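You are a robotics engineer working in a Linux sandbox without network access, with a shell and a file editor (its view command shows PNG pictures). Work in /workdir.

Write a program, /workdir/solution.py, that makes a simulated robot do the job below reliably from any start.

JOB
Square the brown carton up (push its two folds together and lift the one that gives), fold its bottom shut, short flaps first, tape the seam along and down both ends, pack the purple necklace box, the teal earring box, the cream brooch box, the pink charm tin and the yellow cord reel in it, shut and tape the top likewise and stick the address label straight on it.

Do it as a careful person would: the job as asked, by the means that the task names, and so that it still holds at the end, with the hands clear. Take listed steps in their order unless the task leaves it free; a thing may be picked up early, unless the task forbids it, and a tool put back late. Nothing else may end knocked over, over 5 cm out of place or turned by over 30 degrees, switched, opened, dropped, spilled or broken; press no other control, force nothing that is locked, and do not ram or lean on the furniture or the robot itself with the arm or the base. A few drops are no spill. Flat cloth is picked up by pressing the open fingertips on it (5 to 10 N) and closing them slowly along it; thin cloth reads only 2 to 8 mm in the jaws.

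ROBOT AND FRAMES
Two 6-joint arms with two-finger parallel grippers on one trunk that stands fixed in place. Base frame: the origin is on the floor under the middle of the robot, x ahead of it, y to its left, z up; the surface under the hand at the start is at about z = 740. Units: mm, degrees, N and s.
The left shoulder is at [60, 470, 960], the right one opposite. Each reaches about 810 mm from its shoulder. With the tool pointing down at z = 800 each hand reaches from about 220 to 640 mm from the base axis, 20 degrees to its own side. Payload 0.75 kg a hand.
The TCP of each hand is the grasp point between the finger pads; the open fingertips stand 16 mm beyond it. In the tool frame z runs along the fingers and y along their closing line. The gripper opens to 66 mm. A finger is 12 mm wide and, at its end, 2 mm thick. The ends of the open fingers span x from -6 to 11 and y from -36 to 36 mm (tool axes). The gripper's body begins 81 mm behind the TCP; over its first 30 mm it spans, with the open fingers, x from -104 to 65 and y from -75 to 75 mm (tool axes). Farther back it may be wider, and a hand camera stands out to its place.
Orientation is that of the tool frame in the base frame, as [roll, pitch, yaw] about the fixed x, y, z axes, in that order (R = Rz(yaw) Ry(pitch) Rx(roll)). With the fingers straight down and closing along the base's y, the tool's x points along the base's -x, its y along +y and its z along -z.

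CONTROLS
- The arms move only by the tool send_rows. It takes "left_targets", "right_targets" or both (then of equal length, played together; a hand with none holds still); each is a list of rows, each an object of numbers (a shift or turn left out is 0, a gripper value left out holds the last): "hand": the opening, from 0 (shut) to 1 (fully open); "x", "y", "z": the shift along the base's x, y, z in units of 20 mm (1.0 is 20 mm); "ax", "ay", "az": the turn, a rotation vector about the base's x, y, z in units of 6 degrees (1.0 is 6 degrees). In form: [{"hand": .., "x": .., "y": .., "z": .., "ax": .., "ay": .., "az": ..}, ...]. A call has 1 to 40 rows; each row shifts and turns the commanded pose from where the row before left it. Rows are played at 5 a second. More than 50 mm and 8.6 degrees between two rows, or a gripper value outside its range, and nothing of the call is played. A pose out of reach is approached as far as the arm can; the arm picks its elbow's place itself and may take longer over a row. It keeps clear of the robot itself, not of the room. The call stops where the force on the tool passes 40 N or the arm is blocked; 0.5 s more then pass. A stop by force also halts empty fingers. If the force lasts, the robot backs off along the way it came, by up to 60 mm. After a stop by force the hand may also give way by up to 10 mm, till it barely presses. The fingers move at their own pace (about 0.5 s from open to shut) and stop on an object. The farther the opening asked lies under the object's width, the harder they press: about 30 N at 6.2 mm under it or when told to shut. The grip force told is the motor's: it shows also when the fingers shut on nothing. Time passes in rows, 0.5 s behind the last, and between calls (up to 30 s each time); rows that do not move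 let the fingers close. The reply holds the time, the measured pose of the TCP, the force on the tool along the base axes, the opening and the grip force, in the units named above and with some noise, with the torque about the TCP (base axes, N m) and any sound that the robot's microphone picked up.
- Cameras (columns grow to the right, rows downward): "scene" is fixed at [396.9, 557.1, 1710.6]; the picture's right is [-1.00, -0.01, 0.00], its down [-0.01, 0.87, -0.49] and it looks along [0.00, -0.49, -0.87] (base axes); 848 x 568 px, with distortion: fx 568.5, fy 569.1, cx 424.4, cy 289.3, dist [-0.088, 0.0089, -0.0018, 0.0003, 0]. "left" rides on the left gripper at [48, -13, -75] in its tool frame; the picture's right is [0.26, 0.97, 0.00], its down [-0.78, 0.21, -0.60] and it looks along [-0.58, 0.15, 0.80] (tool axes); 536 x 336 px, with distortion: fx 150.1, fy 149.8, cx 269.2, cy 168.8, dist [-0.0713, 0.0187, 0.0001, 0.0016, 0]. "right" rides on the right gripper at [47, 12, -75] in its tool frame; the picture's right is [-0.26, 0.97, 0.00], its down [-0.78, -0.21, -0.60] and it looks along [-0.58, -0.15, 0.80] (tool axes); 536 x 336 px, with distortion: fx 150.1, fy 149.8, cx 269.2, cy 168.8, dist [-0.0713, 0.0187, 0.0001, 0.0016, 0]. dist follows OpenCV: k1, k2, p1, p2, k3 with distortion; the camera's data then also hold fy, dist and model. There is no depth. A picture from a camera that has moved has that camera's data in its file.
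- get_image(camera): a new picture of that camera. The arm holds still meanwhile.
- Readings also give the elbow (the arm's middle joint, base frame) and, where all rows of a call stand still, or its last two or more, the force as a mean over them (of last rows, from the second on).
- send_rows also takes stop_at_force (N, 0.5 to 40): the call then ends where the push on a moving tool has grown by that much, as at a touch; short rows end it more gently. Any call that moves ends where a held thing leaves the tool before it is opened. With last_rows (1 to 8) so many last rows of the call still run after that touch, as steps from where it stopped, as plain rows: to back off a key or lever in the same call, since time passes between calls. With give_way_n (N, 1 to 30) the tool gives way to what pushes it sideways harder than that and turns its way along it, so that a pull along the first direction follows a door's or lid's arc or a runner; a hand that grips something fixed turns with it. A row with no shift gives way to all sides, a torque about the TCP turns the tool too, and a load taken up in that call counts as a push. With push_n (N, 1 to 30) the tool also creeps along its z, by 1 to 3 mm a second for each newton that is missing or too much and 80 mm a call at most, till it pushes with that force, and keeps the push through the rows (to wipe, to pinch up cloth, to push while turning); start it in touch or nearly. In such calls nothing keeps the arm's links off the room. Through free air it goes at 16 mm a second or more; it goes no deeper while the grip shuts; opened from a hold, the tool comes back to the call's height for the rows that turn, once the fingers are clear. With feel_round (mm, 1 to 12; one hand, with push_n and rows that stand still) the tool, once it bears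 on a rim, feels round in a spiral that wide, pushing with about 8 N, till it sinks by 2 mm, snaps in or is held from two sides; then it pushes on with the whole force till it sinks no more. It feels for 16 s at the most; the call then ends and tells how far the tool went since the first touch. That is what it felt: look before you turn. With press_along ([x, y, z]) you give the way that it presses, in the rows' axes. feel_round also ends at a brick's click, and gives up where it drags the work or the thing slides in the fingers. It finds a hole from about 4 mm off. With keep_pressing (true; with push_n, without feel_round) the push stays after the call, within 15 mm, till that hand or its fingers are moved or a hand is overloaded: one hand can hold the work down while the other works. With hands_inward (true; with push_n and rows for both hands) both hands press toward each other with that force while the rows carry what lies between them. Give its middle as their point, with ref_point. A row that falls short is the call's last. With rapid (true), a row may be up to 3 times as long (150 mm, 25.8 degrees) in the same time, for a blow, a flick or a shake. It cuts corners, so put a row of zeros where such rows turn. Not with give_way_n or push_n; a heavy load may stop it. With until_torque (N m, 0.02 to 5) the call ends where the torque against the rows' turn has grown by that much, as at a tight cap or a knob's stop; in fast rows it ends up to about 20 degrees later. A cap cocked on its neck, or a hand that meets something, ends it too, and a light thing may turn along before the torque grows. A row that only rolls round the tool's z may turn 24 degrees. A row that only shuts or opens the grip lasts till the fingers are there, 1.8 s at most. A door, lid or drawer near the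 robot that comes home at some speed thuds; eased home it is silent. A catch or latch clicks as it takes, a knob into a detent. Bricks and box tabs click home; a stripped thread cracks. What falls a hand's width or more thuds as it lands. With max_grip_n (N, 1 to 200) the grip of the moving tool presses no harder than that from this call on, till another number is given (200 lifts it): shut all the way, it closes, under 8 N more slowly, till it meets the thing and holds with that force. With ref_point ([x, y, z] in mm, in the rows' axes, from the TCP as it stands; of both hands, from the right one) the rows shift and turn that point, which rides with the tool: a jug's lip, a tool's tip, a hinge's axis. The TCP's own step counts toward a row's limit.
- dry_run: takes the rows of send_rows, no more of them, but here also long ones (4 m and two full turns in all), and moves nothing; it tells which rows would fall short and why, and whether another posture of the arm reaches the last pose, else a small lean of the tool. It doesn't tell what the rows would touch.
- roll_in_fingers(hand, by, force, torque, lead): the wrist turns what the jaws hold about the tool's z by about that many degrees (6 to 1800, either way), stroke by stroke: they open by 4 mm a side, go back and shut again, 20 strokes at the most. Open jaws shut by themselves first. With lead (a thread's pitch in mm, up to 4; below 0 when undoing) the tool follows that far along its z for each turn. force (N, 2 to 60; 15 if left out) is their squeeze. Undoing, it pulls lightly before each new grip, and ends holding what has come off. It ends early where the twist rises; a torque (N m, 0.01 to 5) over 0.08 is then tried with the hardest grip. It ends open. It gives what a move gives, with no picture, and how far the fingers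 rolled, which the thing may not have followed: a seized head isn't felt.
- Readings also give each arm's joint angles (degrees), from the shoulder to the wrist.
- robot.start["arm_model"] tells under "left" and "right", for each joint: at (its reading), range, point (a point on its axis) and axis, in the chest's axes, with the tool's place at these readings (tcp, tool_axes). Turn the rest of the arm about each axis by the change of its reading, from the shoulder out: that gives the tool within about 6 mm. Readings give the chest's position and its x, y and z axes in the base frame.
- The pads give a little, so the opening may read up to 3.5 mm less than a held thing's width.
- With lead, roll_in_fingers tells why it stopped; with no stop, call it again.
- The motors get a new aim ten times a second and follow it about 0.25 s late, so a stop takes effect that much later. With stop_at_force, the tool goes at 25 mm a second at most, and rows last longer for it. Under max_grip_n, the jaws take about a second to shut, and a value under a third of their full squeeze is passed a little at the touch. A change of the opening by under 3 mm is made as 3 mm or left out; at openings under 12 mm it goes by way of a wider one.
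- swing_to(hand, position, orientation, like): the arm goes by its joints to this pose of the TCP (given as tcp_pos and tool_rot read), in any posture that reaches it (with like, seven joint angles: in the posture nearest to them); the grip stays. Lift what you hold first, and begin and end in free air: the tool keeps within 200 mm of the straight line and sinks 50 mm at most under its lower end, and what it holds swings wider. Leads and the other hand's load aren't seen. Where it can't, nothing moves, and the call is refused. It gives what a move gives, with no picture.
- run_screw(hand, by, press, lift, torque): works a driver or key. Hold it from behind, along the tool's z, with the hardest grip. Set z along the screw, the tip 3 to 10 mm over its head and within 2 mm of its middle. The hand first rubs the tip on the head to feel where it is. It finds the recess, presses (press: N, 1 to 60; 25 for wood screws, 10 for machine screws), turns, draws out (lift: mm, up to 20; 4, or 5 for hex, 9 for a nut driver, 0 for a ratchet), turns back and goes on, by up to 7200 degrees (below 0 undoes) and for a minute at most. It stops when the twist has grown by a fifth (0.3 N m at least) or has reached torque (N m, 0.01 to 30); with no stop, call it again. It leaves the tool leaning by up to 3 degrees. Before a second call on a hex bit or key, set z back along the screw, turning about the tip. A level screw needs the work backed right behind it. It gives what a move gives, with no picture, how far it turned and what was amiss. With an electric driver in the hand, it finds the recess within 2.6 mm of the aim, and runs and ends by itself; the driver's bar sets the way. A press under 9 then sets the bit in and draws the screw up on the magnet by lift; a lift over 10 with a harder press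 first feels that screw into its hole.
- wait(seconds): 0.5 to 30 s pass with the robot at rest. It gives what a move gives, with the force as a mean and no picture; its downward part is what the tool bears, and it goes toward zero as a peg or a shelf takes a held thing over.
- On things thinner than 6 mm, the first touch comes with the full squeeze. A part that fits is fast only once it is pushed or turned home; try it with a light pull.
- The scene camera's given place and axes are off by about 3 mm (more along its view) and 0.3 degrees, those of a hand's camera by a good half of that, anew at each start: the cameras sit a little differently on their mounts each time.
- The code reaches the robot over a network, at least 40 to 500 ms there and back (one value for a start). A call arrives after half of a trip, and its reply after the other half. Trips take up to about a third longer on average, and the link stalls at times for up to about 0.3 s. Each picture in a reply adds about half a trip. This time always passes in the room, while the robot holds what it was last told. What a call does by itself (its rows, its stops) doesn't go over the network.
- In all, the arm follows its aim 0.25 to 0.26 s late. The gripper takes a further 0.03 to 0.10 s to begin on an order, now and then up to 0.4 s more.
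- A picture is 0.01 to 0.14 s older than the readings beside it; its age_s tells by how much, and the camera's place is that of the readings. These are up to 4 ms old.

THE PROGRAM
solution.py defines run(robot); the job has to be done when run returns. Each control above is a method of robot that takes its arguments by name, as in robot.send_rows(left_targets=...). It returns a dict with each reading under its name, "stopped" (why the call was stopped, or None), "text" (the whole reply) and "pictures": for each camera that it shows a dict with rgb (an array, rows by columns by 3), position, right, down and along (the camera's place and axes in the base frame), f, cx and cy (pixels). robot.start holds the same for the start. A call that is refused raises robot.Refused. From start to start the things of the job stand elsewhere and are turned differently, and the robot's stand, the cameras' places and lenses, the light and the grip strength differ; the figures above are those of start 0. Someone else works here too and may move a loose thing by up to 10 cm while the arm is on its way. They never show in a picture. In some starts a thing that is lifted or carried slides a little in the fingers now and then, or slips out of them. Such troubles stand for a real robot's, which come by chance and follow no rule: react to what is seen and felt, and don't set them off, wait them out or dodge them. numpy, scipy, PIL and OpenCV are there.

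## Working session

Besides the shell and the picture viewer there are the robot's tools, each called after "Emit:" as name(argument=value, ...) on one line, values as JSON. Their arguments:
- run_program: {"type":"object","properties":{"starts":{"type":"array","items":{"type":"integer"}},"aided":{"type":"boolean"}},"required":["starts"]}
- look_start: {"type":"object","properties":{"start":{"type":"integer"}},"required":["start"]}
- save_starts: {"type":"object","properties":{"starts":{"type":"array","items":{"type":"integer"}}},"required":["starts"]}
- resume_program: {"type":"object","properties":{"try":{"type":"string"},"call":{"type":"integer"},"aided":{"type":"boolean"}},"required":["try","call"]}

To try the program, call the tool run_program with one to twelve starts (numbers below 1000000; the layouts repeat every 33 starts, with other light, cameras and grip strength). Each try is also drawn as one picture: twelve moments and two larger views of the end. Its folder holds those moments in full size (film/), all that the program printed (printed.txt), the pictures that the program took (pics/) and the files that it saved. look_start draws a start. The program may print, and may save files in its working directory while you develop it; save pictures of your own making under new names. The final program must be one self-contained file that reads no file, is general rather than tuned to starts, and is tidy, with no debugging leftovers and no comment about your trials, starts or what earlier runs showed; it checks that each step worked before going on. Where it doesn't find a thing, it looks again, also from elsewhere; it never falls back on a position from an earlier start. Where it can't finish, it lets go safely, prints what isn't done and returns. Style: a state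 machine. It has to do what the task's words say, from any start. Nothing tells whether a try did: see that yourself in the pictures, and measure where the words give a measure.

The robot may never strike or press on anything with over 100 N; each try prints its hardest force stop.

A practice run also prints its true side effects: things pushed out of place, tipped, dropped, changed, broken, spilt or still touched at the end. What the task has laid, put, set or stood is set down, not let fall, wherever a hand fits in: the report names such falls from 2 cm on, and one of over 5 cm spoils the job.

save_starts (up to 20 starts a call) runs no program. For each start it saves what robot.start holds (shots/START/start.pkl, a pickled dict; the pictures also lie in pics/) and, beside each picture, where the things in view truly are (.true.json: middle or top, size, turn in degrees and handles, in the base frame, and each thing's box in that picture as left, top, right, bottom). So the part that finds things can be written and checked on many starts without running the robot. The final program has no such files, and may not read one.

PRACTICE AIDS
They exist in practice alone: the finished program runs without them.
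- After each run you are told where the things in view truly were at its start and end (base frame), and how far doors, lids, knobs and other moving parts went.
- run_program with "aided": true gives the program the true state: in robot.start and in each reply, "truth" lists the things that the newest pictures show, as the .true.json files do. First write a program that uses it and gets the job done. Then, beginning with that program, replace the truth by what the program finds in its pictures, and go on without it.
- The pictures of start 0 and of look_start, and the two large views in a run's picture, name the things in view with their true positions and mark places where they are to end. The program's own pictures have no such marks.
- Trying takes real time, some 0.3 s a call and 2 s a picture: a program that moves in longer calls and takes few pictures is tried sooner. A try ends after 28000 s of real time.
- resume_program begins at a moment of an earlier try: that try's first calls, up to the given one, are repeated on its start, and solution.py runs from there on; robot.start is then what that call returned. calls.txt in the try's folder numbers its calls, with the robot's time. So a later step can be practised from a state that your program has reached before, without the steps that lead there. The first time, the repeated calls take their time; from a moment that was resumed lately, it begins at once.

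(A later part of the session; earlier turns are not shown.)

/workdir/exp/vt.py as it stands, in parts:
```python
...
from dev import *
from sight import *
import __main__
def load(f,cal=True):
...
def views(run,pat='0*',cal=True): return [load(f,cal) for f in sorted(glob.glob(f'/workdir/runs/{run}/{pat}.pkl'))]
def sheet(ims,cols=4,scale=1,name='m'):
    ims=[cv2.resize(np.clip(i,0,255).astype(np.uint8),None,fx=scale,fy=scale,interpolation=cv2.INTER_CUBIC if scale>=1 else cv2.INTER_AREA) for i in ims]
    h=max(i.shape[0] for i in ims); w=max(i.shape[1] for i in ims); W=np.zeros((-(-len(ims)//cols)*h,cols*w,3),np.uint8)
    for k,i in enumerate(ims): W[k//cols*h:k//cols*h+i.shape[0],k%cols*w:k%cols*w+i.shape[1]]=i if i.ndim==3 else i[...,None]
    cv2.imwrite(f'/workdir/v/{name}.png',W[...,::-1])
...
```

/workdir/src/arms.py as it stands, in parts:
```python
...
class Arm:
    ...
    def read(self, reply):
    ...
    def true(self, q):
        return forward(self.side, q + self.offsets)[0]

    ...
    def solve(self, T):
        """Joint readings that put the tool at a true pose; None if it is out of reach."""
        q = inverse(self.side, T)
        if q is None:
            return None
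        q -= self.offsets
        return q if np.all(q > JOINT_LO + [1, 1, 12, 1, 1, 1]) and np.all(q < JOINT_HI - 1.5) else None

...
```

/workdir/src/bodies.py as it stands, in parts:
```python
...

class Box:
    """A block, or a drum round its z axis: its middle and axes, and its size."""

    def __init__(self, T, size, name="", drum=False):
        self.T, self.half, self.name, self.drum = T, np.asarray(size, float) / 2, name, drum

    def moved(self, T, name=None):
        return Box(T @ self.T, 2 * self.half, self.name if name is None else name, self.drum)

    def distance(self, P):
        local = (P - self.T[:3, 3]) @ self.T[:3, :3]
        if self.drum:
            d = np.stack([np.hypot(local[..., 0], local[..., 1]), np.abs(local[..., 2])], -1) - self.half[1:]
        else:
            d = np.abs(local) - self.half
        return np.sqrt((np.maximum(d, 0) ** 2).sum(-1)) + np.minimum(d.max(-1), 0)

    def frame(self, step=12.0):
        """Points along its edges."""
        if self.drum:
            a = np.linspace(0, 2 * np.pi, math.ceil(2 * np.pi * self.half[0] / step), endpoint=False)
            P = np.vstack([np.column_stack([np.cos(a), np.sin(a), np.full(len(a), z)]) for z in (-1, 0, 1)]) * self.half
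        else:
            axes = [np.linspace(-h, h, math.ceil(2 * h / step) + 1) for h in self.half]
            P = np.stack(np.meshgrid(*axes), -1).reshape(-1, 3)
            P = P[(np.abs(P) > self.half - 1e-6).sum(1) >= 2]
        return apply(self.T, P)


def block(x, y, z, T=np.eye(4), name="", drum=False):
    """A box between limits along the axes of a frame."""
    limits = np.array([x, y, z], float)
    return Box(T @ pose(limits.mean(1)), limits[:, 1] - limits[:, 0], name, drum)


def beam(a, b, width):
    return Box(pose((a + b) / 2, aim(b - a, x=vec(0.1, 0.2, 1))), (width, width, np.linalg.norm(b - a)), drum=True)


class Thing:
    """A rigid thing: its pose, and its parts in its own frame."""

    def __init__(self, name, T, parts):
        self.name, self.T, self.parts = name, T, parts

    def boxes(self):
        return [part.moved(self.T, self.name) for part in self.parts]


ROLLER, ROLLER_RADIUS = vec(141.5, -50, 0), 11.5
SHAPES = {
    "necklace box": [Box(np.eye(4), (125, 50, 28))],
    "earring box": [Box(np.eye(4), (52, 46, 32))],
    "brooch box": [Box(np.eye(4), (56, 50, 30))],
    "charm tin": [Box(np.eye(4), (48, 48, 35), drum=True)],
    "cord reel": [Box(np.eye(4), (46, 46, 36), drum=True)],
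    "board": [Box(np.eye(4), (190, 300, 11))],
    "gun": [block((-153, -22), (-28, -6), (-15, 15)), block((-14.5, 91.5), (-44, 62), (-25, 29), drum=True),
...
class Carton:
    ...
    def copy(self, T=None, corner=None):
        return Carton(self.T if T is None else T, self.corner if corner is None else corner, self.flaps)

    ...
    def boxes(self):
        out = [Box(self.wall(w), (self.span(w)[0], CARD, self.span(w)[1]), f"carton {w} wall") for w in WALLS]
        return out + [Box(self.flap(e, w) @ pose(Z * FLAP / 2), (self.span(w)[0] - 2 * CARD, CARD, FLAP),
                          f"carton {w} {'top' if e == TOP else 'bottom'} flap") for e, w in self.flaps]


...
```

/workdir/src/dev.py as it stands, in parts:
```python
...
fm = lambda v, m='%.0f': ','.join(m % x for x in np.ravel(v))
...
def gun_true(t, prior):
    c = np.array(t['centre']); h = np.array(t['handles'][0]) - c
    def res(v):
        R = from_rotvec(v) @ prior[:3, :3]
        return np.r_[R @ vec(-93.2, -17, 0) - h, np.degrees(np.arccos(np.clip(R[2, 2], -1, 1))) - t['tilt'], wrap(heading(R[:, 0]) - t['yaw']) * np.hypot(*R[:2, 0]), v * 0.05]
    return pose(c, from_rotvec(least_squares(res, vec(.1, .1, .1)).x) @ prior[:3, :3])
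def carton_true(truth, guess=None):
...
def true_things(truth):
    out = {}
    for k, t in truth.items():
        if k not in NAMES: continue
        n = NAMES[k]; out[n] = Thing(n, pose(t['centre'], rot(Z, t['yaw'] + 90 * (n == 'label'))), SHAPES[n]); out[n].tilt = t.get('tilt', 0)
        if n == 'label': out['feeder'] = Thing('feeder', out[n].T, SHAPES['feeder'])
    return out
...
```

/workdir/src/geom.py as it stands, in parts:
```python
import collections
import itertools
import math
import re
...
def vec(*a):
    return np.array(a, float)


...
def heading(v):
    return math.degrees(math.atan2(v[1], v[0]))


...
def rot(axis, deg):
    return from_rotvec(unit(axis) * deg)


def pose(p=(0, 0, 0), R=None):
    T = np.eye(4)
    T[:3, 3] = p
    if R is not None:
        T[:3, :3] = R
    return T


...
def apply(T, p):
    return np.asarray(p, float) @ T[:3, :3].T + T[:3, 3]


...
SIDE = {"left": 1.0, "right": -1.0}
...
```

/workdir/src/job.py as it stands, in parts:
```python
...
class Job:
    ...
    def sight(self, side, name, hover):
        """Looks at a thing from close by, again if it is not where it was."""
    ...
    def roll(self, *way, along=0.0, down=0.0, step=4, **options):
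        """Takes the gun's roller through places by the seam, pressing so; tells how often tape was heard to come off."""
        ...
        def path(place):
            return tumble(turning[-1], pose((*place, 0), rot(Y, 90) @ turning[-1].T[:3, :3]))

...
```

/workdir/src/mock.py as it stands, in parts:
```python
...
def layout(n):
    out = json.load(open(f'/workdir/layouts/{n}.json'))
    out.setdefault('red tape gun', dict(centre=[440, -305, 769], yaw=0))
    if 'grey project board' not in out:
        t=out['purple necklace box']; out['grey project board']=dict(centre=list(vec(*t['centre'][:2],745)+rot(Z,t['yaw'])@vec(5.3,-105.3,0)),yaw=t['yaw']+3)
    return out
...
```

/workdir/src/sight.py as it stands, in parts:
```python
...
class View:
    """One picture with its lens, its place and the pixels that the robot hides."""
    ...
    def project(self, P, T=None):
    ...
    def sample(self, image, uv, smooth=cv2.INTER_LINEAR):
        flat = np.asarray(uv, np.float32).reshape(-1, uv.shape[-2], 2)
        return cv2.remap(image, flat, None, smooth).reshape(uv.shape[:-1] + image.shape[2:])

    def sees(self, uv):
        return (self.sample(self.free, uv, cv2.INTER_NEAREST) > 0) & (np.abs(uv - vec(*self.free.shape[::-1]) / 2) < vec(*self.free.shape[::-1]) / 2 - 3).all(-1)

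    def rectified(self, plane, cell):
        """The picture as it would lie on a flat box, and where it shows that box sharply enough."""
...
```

```bash
cd /workdir/exp; cat > h4.py <<'E'
from vt import *
import json
def opp(c): return np.stack([c.mean(-1), c[...,0]-c[...,1], c[...,1]-c[...,2]],-1)
G=np.stack(np.meshgrid(np.arange(250,700,12.),np.arange(-660,520,12.),[740.]),-1).reshape(-1,3)
pts={'purple necklace box':[(x,y,14) for x in(-50,-25,0,25,50) for y in (-17,17)],'teal earring box':[(x,y,16) for x in(-15,0,15) for y in(-14,14)],'cream brooch box':[(x,y,15) for x in(-15,0,15) for y in(-15,15)],
 'pink charm tin':[(x,y,17) for x in(-10,0,10) for y in(-10,10)],'yellow cord reel':[(x,y,18) for x in(-11,11) for y in(-11,11)],'red tape gun':[(x,-17,15) for x in range(-140,-40,15)],
 'address label':[(x,y,0) for x in(-30,30) for y in(-50,0,50)],'grey project board':[(x,y,5) for x in(-88,88) for y in(-100,-50,0,50,100)],'brown carton':[(x,y,8) for x in(-90,-30,30,90) for y in(-60,0,60,150)]}
rows=collections.defaultdict(list); tabs=[]
for n in range(80):
    if not os.path.exists(f'/workdir/shots/{n}/start.pkl'): continue
    st=pickle.load(open(f'/workdir/shots/{n}/start.pkl','rb')); arms={s:Arm(s,st) for s in SIDE}
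    for cam in ('scene','left','right'):
        v=View(cam,st['pictures'][cam],arms,np.zeros(6)); uv=v.project(G); ok=v.sees(uv[None])[0]
        if ok.sum()<500: continue
        c=opp(v.sample(v.log,uv[None])[0][ok]); br=c[(c[:,0]>np.percentile(c[:,0],50))]; tab=np.median(br,0); tabs.append([cam=='scene',*tab,np.exp(tab[0])-12])
        for t in json.load(open(f'/workdir/shots/{n}/pics/000_{cam}.true.json'))['things']:
            if t['name'] in pts:
                P=apply(pose(t['centre'],rot(Z,t['yaw'])),pts[t['name']]); uv=v.project(P)
                if v.sees(uv[None]).all() and (cam=='scene' or np.linalg.norm(v.T[:3,3]-t['centre'])<400): rows[t['name'],cam=='scene'].append(np.median(opp(v.sample(v.log,uv[None])[0]),0)-tab)
np.set_printoptions(precision=2)
tabs=np.array(tabs)
for sc in (0,1): print('table',sc,np.percentile(tabs[tabs[:,0]==sc,1:],[0,10,50,90,100],axis=0).T.round(2).tolist())
for k in sorted(rows): print(k,len(rows[k]),np.percentile(rows[k],[3,50,97],axis=0).T.round(2).tolist())
E
python3 h4.py
```

```text
table 0 [[4.87, 5.03, 5.19, 5.34, 5.56], [0.0, 0.11, 0.16, 0.2, 0.26], [0.06, 0.2, 0.26, 0.31, 0.35], [118.66, 141.39, 166.76, 196.15, 248.2]]
table 1 [[4.9, 5.05, 5.2, 5.33, 5.44], [0.01, 0.12, 0.16, 0.2, 0.26], [0.16, 0.2, 0.26, 0.3, 0.33], [121.9, 144.62, 169.16, 193.49, 219.4]]
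('address label', True) 23 [[-0.42, -0.0, 0.21], [-0.14, -0.13, -0.11], [-0.24, -0.21, -0.19]]
('brown carton', True) 17 [[-0.38, -0.26, -0.2], [0.04, 0.05, 0.06], [0.01, 0.05, 0.08]]
('cream brooch box', False) 33 [[-0.1, 0.19, 0.3], [-0.17, -0.11, -0.04], [-0.21, -0.17, -0.13]]
('cream brooch box', True) 70 [[-0.01, 0.25, 0.32], [-0.16, -0.12, -0.1], [-0.24, -0.17, -0.14]]
('grey project board', False) 5 [[-0.21, -0.14, -0.04], [-0.06, -0.04, -0.01], [-0.14, -0.11, -0.1]]
('grey project board', True) 34 [[-0.57, -0.23, -0.12], [-0.14, -0.07, -0.02], [-0.25, -0.15, -0.08]]
('pink charm tin', False) 26 [[-0.46, 0.1, 0.31], [-0.11, -0.06, 0.08], [-0.29, -0.24, -0.18]]
('pink charm tin', True) 62 [[-0.06, 0.27, 0.36], [-0.16, -0.11, -0.0], [-0.28, -0.21, -0.17]]
('purple necklace box', False) 18 [[-0.64, -0.35, -0.11], [0.01, 0.12, 0.19], [-0.5, -0.37, -0.16]]
('purple necklace box', True) 61 [[-0.67, -0.37, -0.26], [0.04, 0.16, 0.23], [-0.52, -0.47, -0.32]]
('red tape gun', False) 1 [[-0.65, -0.65, -0.65], [0.8, 0.8, 0.8], [-0.12, -0.12, -0.12]]
('red tape gun', True) 4 [[-0.9, -0.64, -0.56], [0.7, 0.73, 0.8], [-0.15, -0.14, 0.0]]
('teal earring box', False) 36 [[-0.99, -0.35, -0.27], [-0.68, -0.59, -0.31], [-0.25, -0.22, -0.18]]
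('teal earring box', True) 61 [[-0.59, -0.32, -0.24], [-0.78, -0.66, -0.45], [-0.26, -0.24, -0.21]]
('yellow cord reel', False) 36 [[-0.84, -0.67, -0.43], [-0.13, -0.11, -0.04], [-0.27, -0.24, -0.12]]
('yellow cord reel', True) 71 [[-0.92, -0.59, -0.36], [-0.14, -0.12, -0.05], [-0.28, -0.24, -0.08]]
```

```bash
cd /workdir/exp; cat > h5.py <<'E'
from vt import *
ims=[]
for run,z in (('091_start2',780),('091_start3',780),('091_start7',780)):
    V=views(run,'*survey'); P=block((200,900),(-680,560),(z,z)); L=[]
    for v in V:
        im,ok=v.rectified(P,2.0); 
        if ok.sum()<3000: continue
        g=im.mean(2); tab=np.median(im[ok&(g>np.median(g[ok]))],0)
        L.append(np.where(ok[...,None],im-tab,np.nan))
    m=np.nanmedian(L,0); ims.append(np.rot90(np.nan_to_num(np.exp(m))*[210,170,120],1)[:,::-1])
    ims.append(np.rot90((~np.isnan(np.array(L)[...,0])).sum(0)*15,1)[:,::-1])
sheet(ims,2,1.2)
E
python3 h5.py 2>&1 | grep -v Warn | tail -3
```

```text
  m=np.nanmedian(L,0); ims.append(np.rot90(np.nan_to_num(np.exp(m))*[210,170,120],1)[:,::-1])
```

View /workdir/v/m.png

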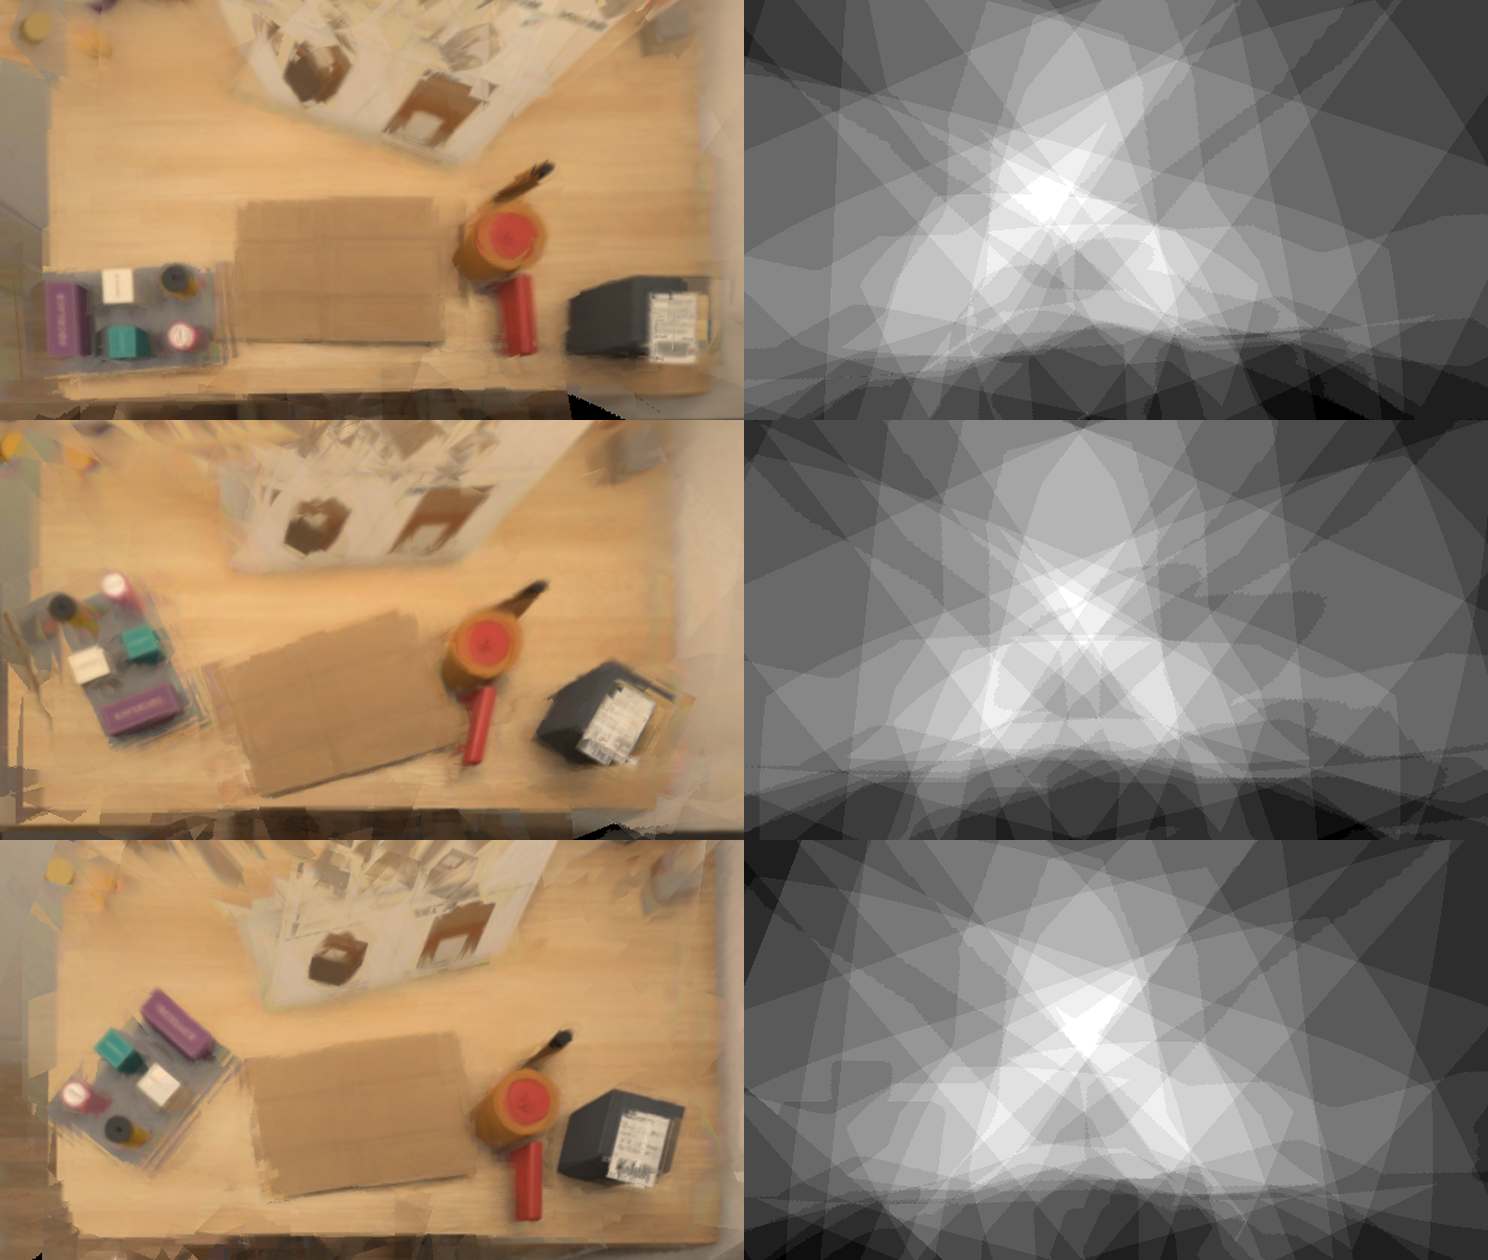

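```bash
cd /workdir; python3 - <<'E'
s=open('/workdir/src/bodies.py').read()
s=s.replace('''        return apply(self.T, P)


def block(''','''        return apply(self.T, P)

    def edges(self, step):
        """In its own frame: points on its edges, the way each edge runs there, and the normals of the two faces that meet."""
        rows = []
        if self.drum:
            for a, z in itertools.product(np.linspace(0, 2 * np.pi, math.ceil(2 * np.pi * self.half[0] / step), endpoint=False), (1, -1)):
                out = vec(math.cos(a), math.sin(a), 0)
                rows.append(((out + Z * z) * self.half, np.cross(Z, out), out, Z * z))
        for k in range(3 * (not self.drum)):
            way, u, v = np.roll(np.eye(3), -k, 0)
            count = round(2 * self.half[k] / step)
            rows += [((way * ((2 * i + 1) / count - 1) + u * a + v * b) * self.half, way, u * a, v * b)
                     for i in range(count) for a in (1, -1) for b in (1, -1)]
        return np.array(rows).reshape(-1, 4, 3)

    def hides(self, eye, P, shrink=0.3):
        """Which points lie behind it or in it, as seen from somewhere."""
        half = np.maximum(self.half - shrink, 0.01)
        origin = (eye - self.T[:3, 3]) @ self.T[:3, :3]
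        ways = (P - eye) @ self.T[:3, :3] + 1e-9
        enter, leave = np.sort([(-half - origin) / ways, (half - origin) / ways], axis=0)
        if self.drum:
            square = (ways[:, :2] ** 2).sum(1)
            middle = -(ways[:, :2] @ origin[:2]) / square
            chord = np.sqrt(np.maximum(middle ** 2 - (origin[:2] @ origin[:2] - half[0] ** 2) / square, 0))
            enter[:, 0], leave[:, 0] = middle - chord, middle + chord
        return np.maximum(enter.max(1), 0) < np.minimum(leave.min(1), 1)


def block(''')
open('/workdir/src/bodies.py','w').write(s)
E
cat >> exp/vt.py <<'E'
def overlay(v,boxes,others=(),scale=3,step=4,crop=True,color=(0,255,0),im=None,pad=15):
    im=cv2.resize(v.rgb,None,fx=scale,fy=scale,interpolation=cv2.INTER_CUBIC) if im is None else im
    P=np.vstack([apply(b.T,b.edges(step)[:,0]) for b in boxes]); hid=np.any([b.hides(v.T[:3,3],P) for b in list(boxes)+list(others)],0)
    uv=v.project(P[~hid]) if (~hid).any() else np.zeros((0,2))
    uv=uv[v.sees(uv[None])[0]] if len(uv) else uv
    for p in (uv+0.5)*scale-0.5: cv2.circle(im,(int(round(p[0])),int(round(p[1]))),0 if scale<3 else 1,color,-1)
    if crop and len(uv):
        a=np.maximum((uv.min(0)-pad)*scale,0).astype(int); b=((uv.max(0)+pad)*scale).astype(int); im=im[a[1]:b[1],a[0]:b[0]]
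    return im
def fitto(im,w,h):
    s=min(w/im.shape[1],h/im.shape[0]); return cv2.resize(im,None,fx=s,fy=s,interpolation=cv2.INTER_AREA)
E
cat > exp/h6.py <<'E'
from vt import *
V=views('091_start0','*fetch_gun')[:5]+views('091_start0','*tape_far_end')[:3]+views('091_start0','*tape_seam')[:3]+views('091_start0','*tape_near_end')[:3]
ims=[]
for v in V:
    t=v.truth.get('red tape gun'); a=v.d['arm']['right']; print(v.name,v.d['why'],bool(t),end='; ')
    G=(gun_true(t,a.at@a.hold) if t else a.at@a.hold) if a.load else v.d['things']['gun'].T
    ims.append(fitto(overlay(v,Thing('gun',G,SHAPES['gun']).boxes(),scale=3,step=6),400,330))
sheet(ims,5)
E
cd exp; python3 h6.py
```

```text
0249s_fetch_gun thing True; 0250r_fetch_gun thing True; 0264s_fetch_gun held True; 0265l_fetch_gun held True; 0266r_fetch_gun held True; 0279s_tape_far_end held True; 0280l_tape_far_end held True; 0281r_tape_far_end held True; 0304s_tape_seam held True; 0305l_tape_seam held True; 0306r_tape_seam held True; 0314s_tape_near_end held True; 0315l_tape_near_end held True; 0316r_tape_near_end held True; 
```

View /workdir/v/m.png

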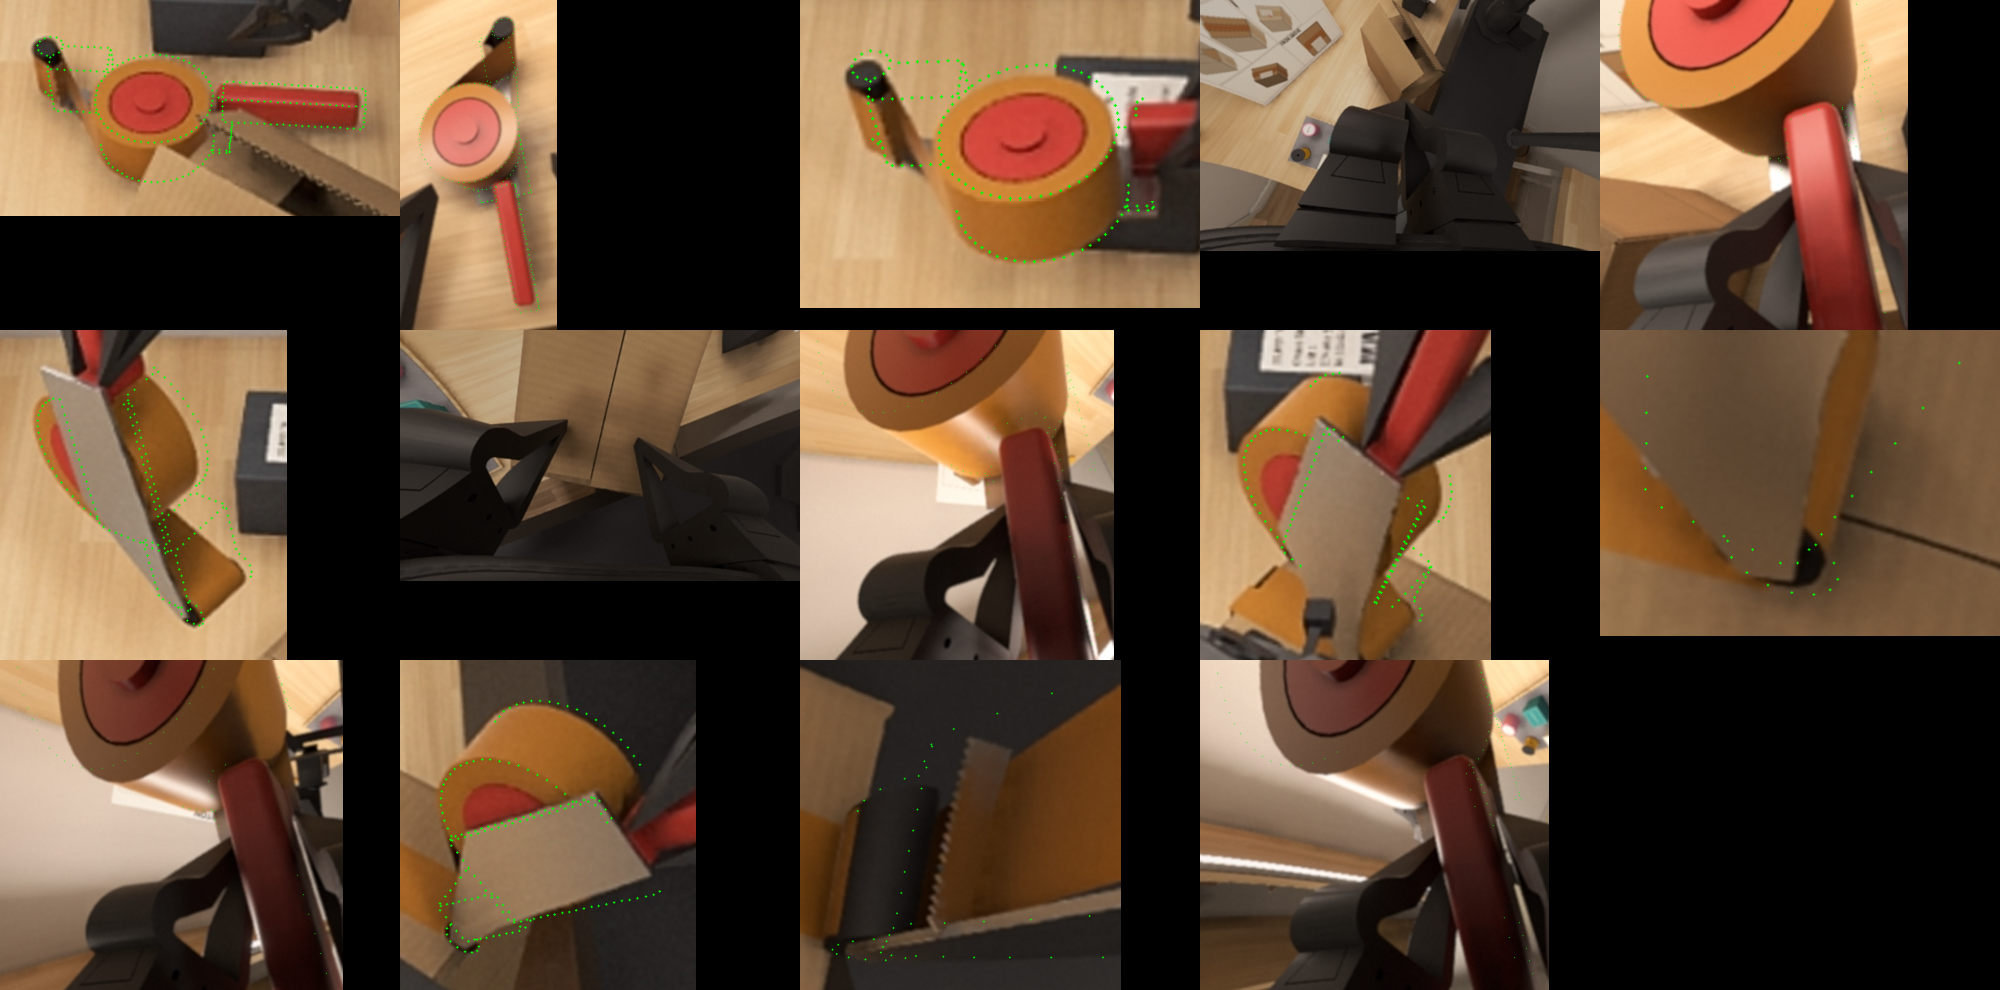

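```bash
cd /workdir; python3 - <<'E'
s=open('/workdir/src/bodies.py').read()
a=s.index('    def edges(self, step):'); b=s.index('    def hides(')
s=s[:a]+s[b:]
s=s.replace('''class Box:
''','''@functools.lru_cache(None)
def unit_edges(counts, drum):
    """For a box of half size one: points on its edges, the way each edge runs, and the normals of the faces that meet there."""
    marks = [(2 * np.arange(count) + 1) / max(count, 1) - 1 for count in counts]
    if drum:
        rows = [(out + Z * z, np.cross(Z, out), out, Z * z) for a in np.linspace(0, 360, 3 * counts[0], endpoint=False)
                for out in [rot(Z, a) @ X] for z in (1, -1)]
        rows += [(rot(Z, a) @ X + Z * z, Z, rot(Z, a - 4) @ X, rot(Z, a + 4) @ X) for a in range(0, 360, 8) for z in marks[2]]
    else:
        rows = [(way * s + u * a + v * b, way, u * a, v * b) for k in range(3) for way, u, v in [np.roll(np.eye(3), -k, 0)]
                for s in marks[k] for a in (1, -1) for b in (1, -1)]
    return np.array(rows).reshape(-1, 4, 3)


class Box:
''',1)
open('/workdir/src/bodies.py','w').write(s)
s=open('/workdir/src/geom.py').read().replace("import itertools\n","import functools\nimport itertools\n",1); open('/workdir/src/geom.py','w').write(s)
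s=open('/workdir/exp/vt.py').read().replace("apply(b.T,b.edges(step)[:,0])","apply(b.T,unit_edges(tuple(np.round(2*b.half/step).astype(int)),b.drum)[:8*int(np.round(2*b.half/step).sum()) if not b.drum else 6*int(np.round(2*b.half[0]/step)),0]*b.half)").replace("from sight import *","from sight import *\nfrom edges import *"); open('/workdir/exp/vt.py','w').write(s)
E
cat > src/edges.py <<'E'
from sight import *

# ---------------------------------------------------------------- fitting shapes to pictures

Fit = collections.namedtuple("Fit", "x score share count")
STEPS = np.arange(-16, 17)


class Edges:
    """The edges of a shape that some pictures show, and how they move in them with the shape's unknowns."""

    def __init__(self, views, shape, x, others, spacing):
        boxes = shape(x)
        units = [unit_edges(tuple(np.round(2 * box.half / spacing).astype(int)), box.drum) for box in boxes]

        def points(boxes):
            return np.vstack([apply(box.T, rows[:, 0] * box.half) for box, rows in zip(boxes, units)])

        P = points(boxes)
        way, *faces = np.vstack([rows[:, 1:] @ box.T[:3, :3].T for box, rows in zip(boxes, units)]).transpose(1, 0, 2)
        moves = np.array([(points(shape(x + d)) - P) * 100 for d in np.eye(len(x)) / 100])
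        self.sights, slopes, scales = [], [np.zeros((0, len(x)))], [np.zeros(0)]
        for view in views:
            eye = view.T[:3, 3]
            first, second = (((eye - P) * face).sum(1) > 0 for face in faces)
            shown = ((first != second) | first & ((faces[0] * faces[1]).sum(1) < 0.5)) & view.sees(view.project(P))
            for box in boxes + list(others):
                shown[shown] = ~box.hides(eye, P[shown])
            shown[shown] = np.linalg.norm(np.cross(way[shown], P[shown] - eye), axis=1) > 0.3 * np.linalg.norm(P[shown] - eye, axis=1)
            if shown.any():
                uv = view.project(P[shown])
                normal = (view.project(P[shown] + way[shown] / 10) - uv) @ [[0, 1], [-1, 0]]
                normal /= np.linalg.norm(normal, axis=1, keepdims=True) + 1e-9
                self.sights.append((view, uv, normal))
                slopes.append(((view.project(P[shown] + moves[:, shown] / 10) - uv) * normal).sum(-1).T * 10)
                scales.append(view.f[0] / np.linalg.norm(P[shown] - eye, axis=1))
        self.slopes, self.scale = np.vstack(slopes), np.concatenate(scales)

    def strengths(self, step):
        """How strong an edge lies at each of some steps across each point, from 0 to 1."""
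        out, done = [], 0
        for view, uv, normal in self.sights:
            stride = step[done:done + len(uv), None, None]
            line = uv[:, None] + normal[:, None] * stride * STEPS[:, None]
            across, along = normal[:, None] * np.maximum(stride / 2, 0.75), normal[:, None] @ [[0, 1], [-1, 0]]
            change = sum(view.sample(view.log, line + across + along * k) - view.sample(view.log, line - across + along * k) for k in (-2, 0, 2)) / 3
            out.append(np.sqrt(3 * change.var(-1) + change.mean(-1) ** 2) * view.sees(line))
            done += len(uv)
        change = np.vstack(out)
        return change / (change + 0.12)


def crests(strength):
    """Where each row of strengths has its crests, to a fraction of a step, and how far they stand out."""
    before, here, after = strength[:, :-2], strength[:, 1:-1], strength[:, 2:]
    shift = (after - before) / (2 * np.maximum(2 * here - before - after, 1e-6))
    return STEPS[1:-1] + np.clip(shift, -0.5, 0.5), np.where((here > before) & (here >= after) & (np.minimum(before, after) > 0), here, 0)


def fit(views, shape, spread, others=(), spacing=12.0, rounds=3):
    """Finds the unknowns, each within its spread of nought, that lay a shape's edges on those in the pictures."""
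    spread = np.asarray(spread, float)
    x, rng = np.zeros(len(spread)), np.random.default_rng(0)
    for reach in (spread / 2.5 ** k for k in range(rounds)):
        edges = Edges(views, shape, x, others, spacing)
        if len(edges.scale) < 6:
            return Fit(x, 0.0, 0.0, 0)
        step = np.maximum(np.abs(edges.slopes) @ reach / 14, 0.6)
        table = cv2.GaussianBlur(cv2.dilate(edges.strengths(step), np.ones((1, 1 + 2 * (len(x) > 3)))), (5, 1), 1.0)
        tries = np.vstack([0 * x, rng.uniform(-reach, reach, (min(12 ** len(x), 1500), len(x)))])
        cells = np.clip(np.rint(tries @ edges.slopes.T / step).astype(int) - STEPS[0], 0, len(STEPS) - 1)
        x = x + tries[table[np.arange(len(step)), cells].sum(1).argmax()]
    for loose in (1.5, 1.0):
        edges = Edges(views, shape, x, others, spacing)
        if len(edges.scale) < 6:
            return Fit(x, 0.0, 0.0, 0)
        slack = np.hypot(0.7, 0.8 * edges.scale)
        places, heights = crests(edges.strengths(slack / 2))
        places, slopes, move = places / 2, edges.slopes / slack[:, None], 0 * x
        for _ in range(6):
            off = places - (slopes @ move)[:, None]
            near = heights * np.exp(-0.5 * (off / loose) ** 2)
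            pick = np.arange(len(off)), near.argmax(1)
            weighted = slopes * near[pick][:, None]
            move += np.linalg.solve(weighted.T @ slopes + np.diag(4 / spread ** 2), weighted.T @ off[pick] - 4 * (x + move) / spread ** 2)
        x = x + move
    chance = np.mean([(heights * np.exp(-0.5 * (places - by) ** 2)).max(1) for by in (-6, -4, 4, 6)], axis=0)
    gain = near[pick] - chance
    return Fit(x, gain.sum(), gain.mean(), len(gain))


def slid(T, x):
    """A pose slid over the table and turned about the upright through its own middle."""
    return pose(T[:3, 3] + [x[0], x[1], 0], rot(Z, x[2]) @ T[:3, :3])
E
cat > exp/h7.py <<'E'
from vt import *
import time
rng=np.random.default_rng(0)
for run in ('091_start0','091_start13','091_start7','091_start1','091_start2','091_start3'):
    V=views(run,'*survey'); truth=json.load(open(f'/workdir/runs/{run}/layout.json')); th=true_things(truth); th['carton']=carton_true(truth)
    out=run[4:]; t0=time.time()
    for name,t in th.items():
        if name in ('feeder',): continue
        others=[b for n,o in th.items() if n!=name and not (name=='label' and n=='feeder') for b in o.boxes()]
        T0=slid(t.T,rng.uniform(-1,1,3)*[10,10,6])
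        shape=(lambda x: t.copy(slid(T0,x)).boxes()) if name=='carton' else (lambda x:[p.moved(slid(T0,x)) for p in (t.parts[:3] if name=='gun' else t.parts)])
        f=fit(V,shape,(16,16,10),others,spacing=16 if name in('carton','board') else 10); T=slid(T0,f.x)
        out+=f' | {name[:5]} {fm(T[:2,3]-t.T[:2,3],"%.1f")},{heading((T[:3,:3]@t.T[:3,:3].T)[:,0])*(name[-3:] not in ("tin","eel")):.1f} {f.share:.2f}'
    print(out,'%.1fs'%(time.time()-t0))
    G=np.stack(np.meshgrid(np.arange(250,700,12.),np.arange(-660,520,12.),[740.]),-1).reshape(-1,3)
    if run[-2:] in('t0','t7'):
      for cam in SIDE:
        L=[]
        for v in V:
            if v.camera!=cam: continue
            uv=v.project(G); c=v.sample(v.log,uv[None])[0][v.sees(uv[None])[0]]; L.append(np.median(c[c.mean(1)>np.median(c.mean(1))],0))
        L=np.array(L); print('   ',cam,fm(L.mean(1),'%.2f'),'|',fm(L[:,0]-L[:,2],'%.2f'))
E
python3 - <<'E'
s=open('/workdir/src/sight.py').read()
s=s.replace('''        flat = np.asarray(uv, np.float32).reshape(-1, uv.shape[-2], 2)
''','''        flat = np.asarray(uv, np.float32).reshape(-1, uv.shape[-2], 2)
''')
open('/workdir/src/sight.py','w').write(s)
E
cd exp; python3 h7.py
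```

```text
start0 | neckl 2.0,0.3,-0.4 0.21 | earri 2.4,0.1,-0.5 0.25 | brooc 1.4,1.1,0.1 0.30 | charm 3.4,1.2,-0.0 0.25 | cord  0.7,0.6,0.0 0.28 | label 5.1,2.6,-0.0 0.46 | board -4.8,5.9,0.3 0.12 | gun 3.3,1.7,-0.1 0.25 | carto 5.1,1.0,0.5 0.19 1.8s
    left 5.23,5.12,5.21,5.11,5.14,5.13,5.14,5.10,5.05,5.22 | 0.44,0.43,0.44,0.42,0.47,0.47,0.46,0.47,0.48,0.46
    right 5.18,5.22,5.27,5.18,5.27,5.19,5.27,5.27,5.25,5.23 | 0.46,0.47,0.48,0.50,0.49,0.47,0.46,0.47,0.51,0.48
start13 | neckl -1.7,-5.7,-0.2 0.19 | earri 0.9,-4.0,-1.2 0.20 | brooc -1.6,-5.9,0.1 0.23 | charm 1.5,-3.7,0.0 0.21 | cord  -1.1,-3.4,-0.0 0.29 | label -5.5,-0.2,-0.3 0.41 | board -1.4,-0.2,-1.3 0.16 | gun -5.7,-1.3,-0.0 0.24 | carto -0.1,-2.0,-0.2 0.19 1.6s
start7 | neckl -8.5,1.5,0.5 0.28 | earri -7.8,0.9,1.5 0.25 | brooc -8.4,-0.3,0.9 0.33 | charm -7.7,2.3,0.0 0.17 | cord  -8.6,0.4,-0.0 0.31 | label -6.4,0.5,0.0 0.44 | board -6.1,-2.2,-0.1 0.11 | gun -8.8,0.7,0.7 0.21 | carto -6.4,0.8,0.5 0.19 1.6s
    left 5.36,5.38,5.40,5.42,5.37,5.37,5.37,5.36,5.47,5.42 | 0.36,0.33,0.34,0.32,0.33,0.34,0.34,0.37,0.28,0.33
    right 5.12,5.16,5.13,4.85,5.12,5.19,5.02,5.18,4.91,4.98 | 0.37,0.38,0.37,0.47,0.39,0.35,0.37,0.38,0.42,0.35
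start1 | neckl 6.3,3.7,0.2 0.22 | earri 6.9,4.4,-2.7 0.19 | brooc 7.2,4.0,1.5 0.19 | charm 6.9,2.0,-0.0 0.20 | label 8.0,0.4,-0.3 0.41 | board 6.9,4.0,0.0 0.18 | cord  8.9,4.1,-0.0 0.34 | gun 5.3,2.8,1.3 0.30 | carto 7.7,3.4,0.5 0.22 1.6s
start2 | neckl -8.4,5.6,1.4 0.30 | earri -6.9,6.2,0.1 0.29 | brooc -7.4,7.4,1.4 0.37 | charm -4.4,5.7,-0.0 0.20 | cord  -5.2,6.8,0.0 0.42 | label 8.6,2.5,0.5 0.27 | board -10.5,11.9,0.7 0.12 | gun 2.4,7.1,1.6 0.28 | carto 1.3,8.8,1.5 0.22 1.6s
start3 | neckl 3.2,-0.6,-0.1 0.22 | earri 2.0,0.8,2.1 0.21 | brooc 1.2,-1.3,0.3 0.23 | charm 2.6,-0.1,-0.0 0.19 | cord  -0.2,-0.4,0.0 0.23 | label 4.4,1.6,0.2 0.30 | board -0.6,3.1,-0.2 0.14 | gun 2.2,0.5,0.6 0.19 | carto 0.0,-1.3,0.1 0.17 1.6s
```

```bash
cd /workdir/exp; cat > h8.py <<'E'
from vt import *
d=json.load(open('/workdir/runs/091_start0/layout.json'))
for k,t in d.items():
    if 'carton' not in k: print(k,t['size'],t.get('foot_top_z'),t['centre'],t['yaw'])
ims=[]
V=[v for v in views('091_start0','*l_pack')][::2]+views('091_start0','*r_fetch_label')[:1]+[v for v in views('091_start13','*l_pack')][:3:2]
for v in V:
    th=v.d['things']; B=[b for n,t in th.items() if n!='carton' for b in t.boxes()]
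    ims.append(overlay(v,B,th['carton'].boxes(),scale=3,step=5,crop=False)[:700,400:1300])
sheet(ims[:8],4,0.55)
E
python3 h8.py
```

```text
purple necklace box [125.0, 50.0, 28.0] [751.0, 779.0] [355.0, 327.0, 765.0] 92.0
teal earring box [52.0, 46.0, 32.0] [751.0, 783.0] [459.0, 288.0, 767.0] 92.0
cream brooch box [56.0, 50.0, 30.0] [751.0, 781.0] [451.0, 381.0, 766.0] 92.0
pink charm tin [48.0, 48.0, 35.0] [751.0, 786.0] [558.0, 296.0, 768.0] 95.0
yellow cord reel [46.0, 46.0, 36.0] [751.0, 787.0] [551.0, 390.0, 769.0] 95.0
address label [76.0, 114.0, 0.0] [814.0, 816.0] [405.0, -452.0, 815.0] -93.0
grey project board [190.0, 300.0, 11.0] [740.0, 751.0] [460.0, 336.0, 745.0] 95.0
red tape gun [307.0, 125.0, 58.0] [740.0, 798.0] [450.0, -293.0, 769.0] -3.0
label feeder [120.0, 118.0, 75.0] [740.0, 815.0] [431.0, -453.0, 777.0] -93.0
```

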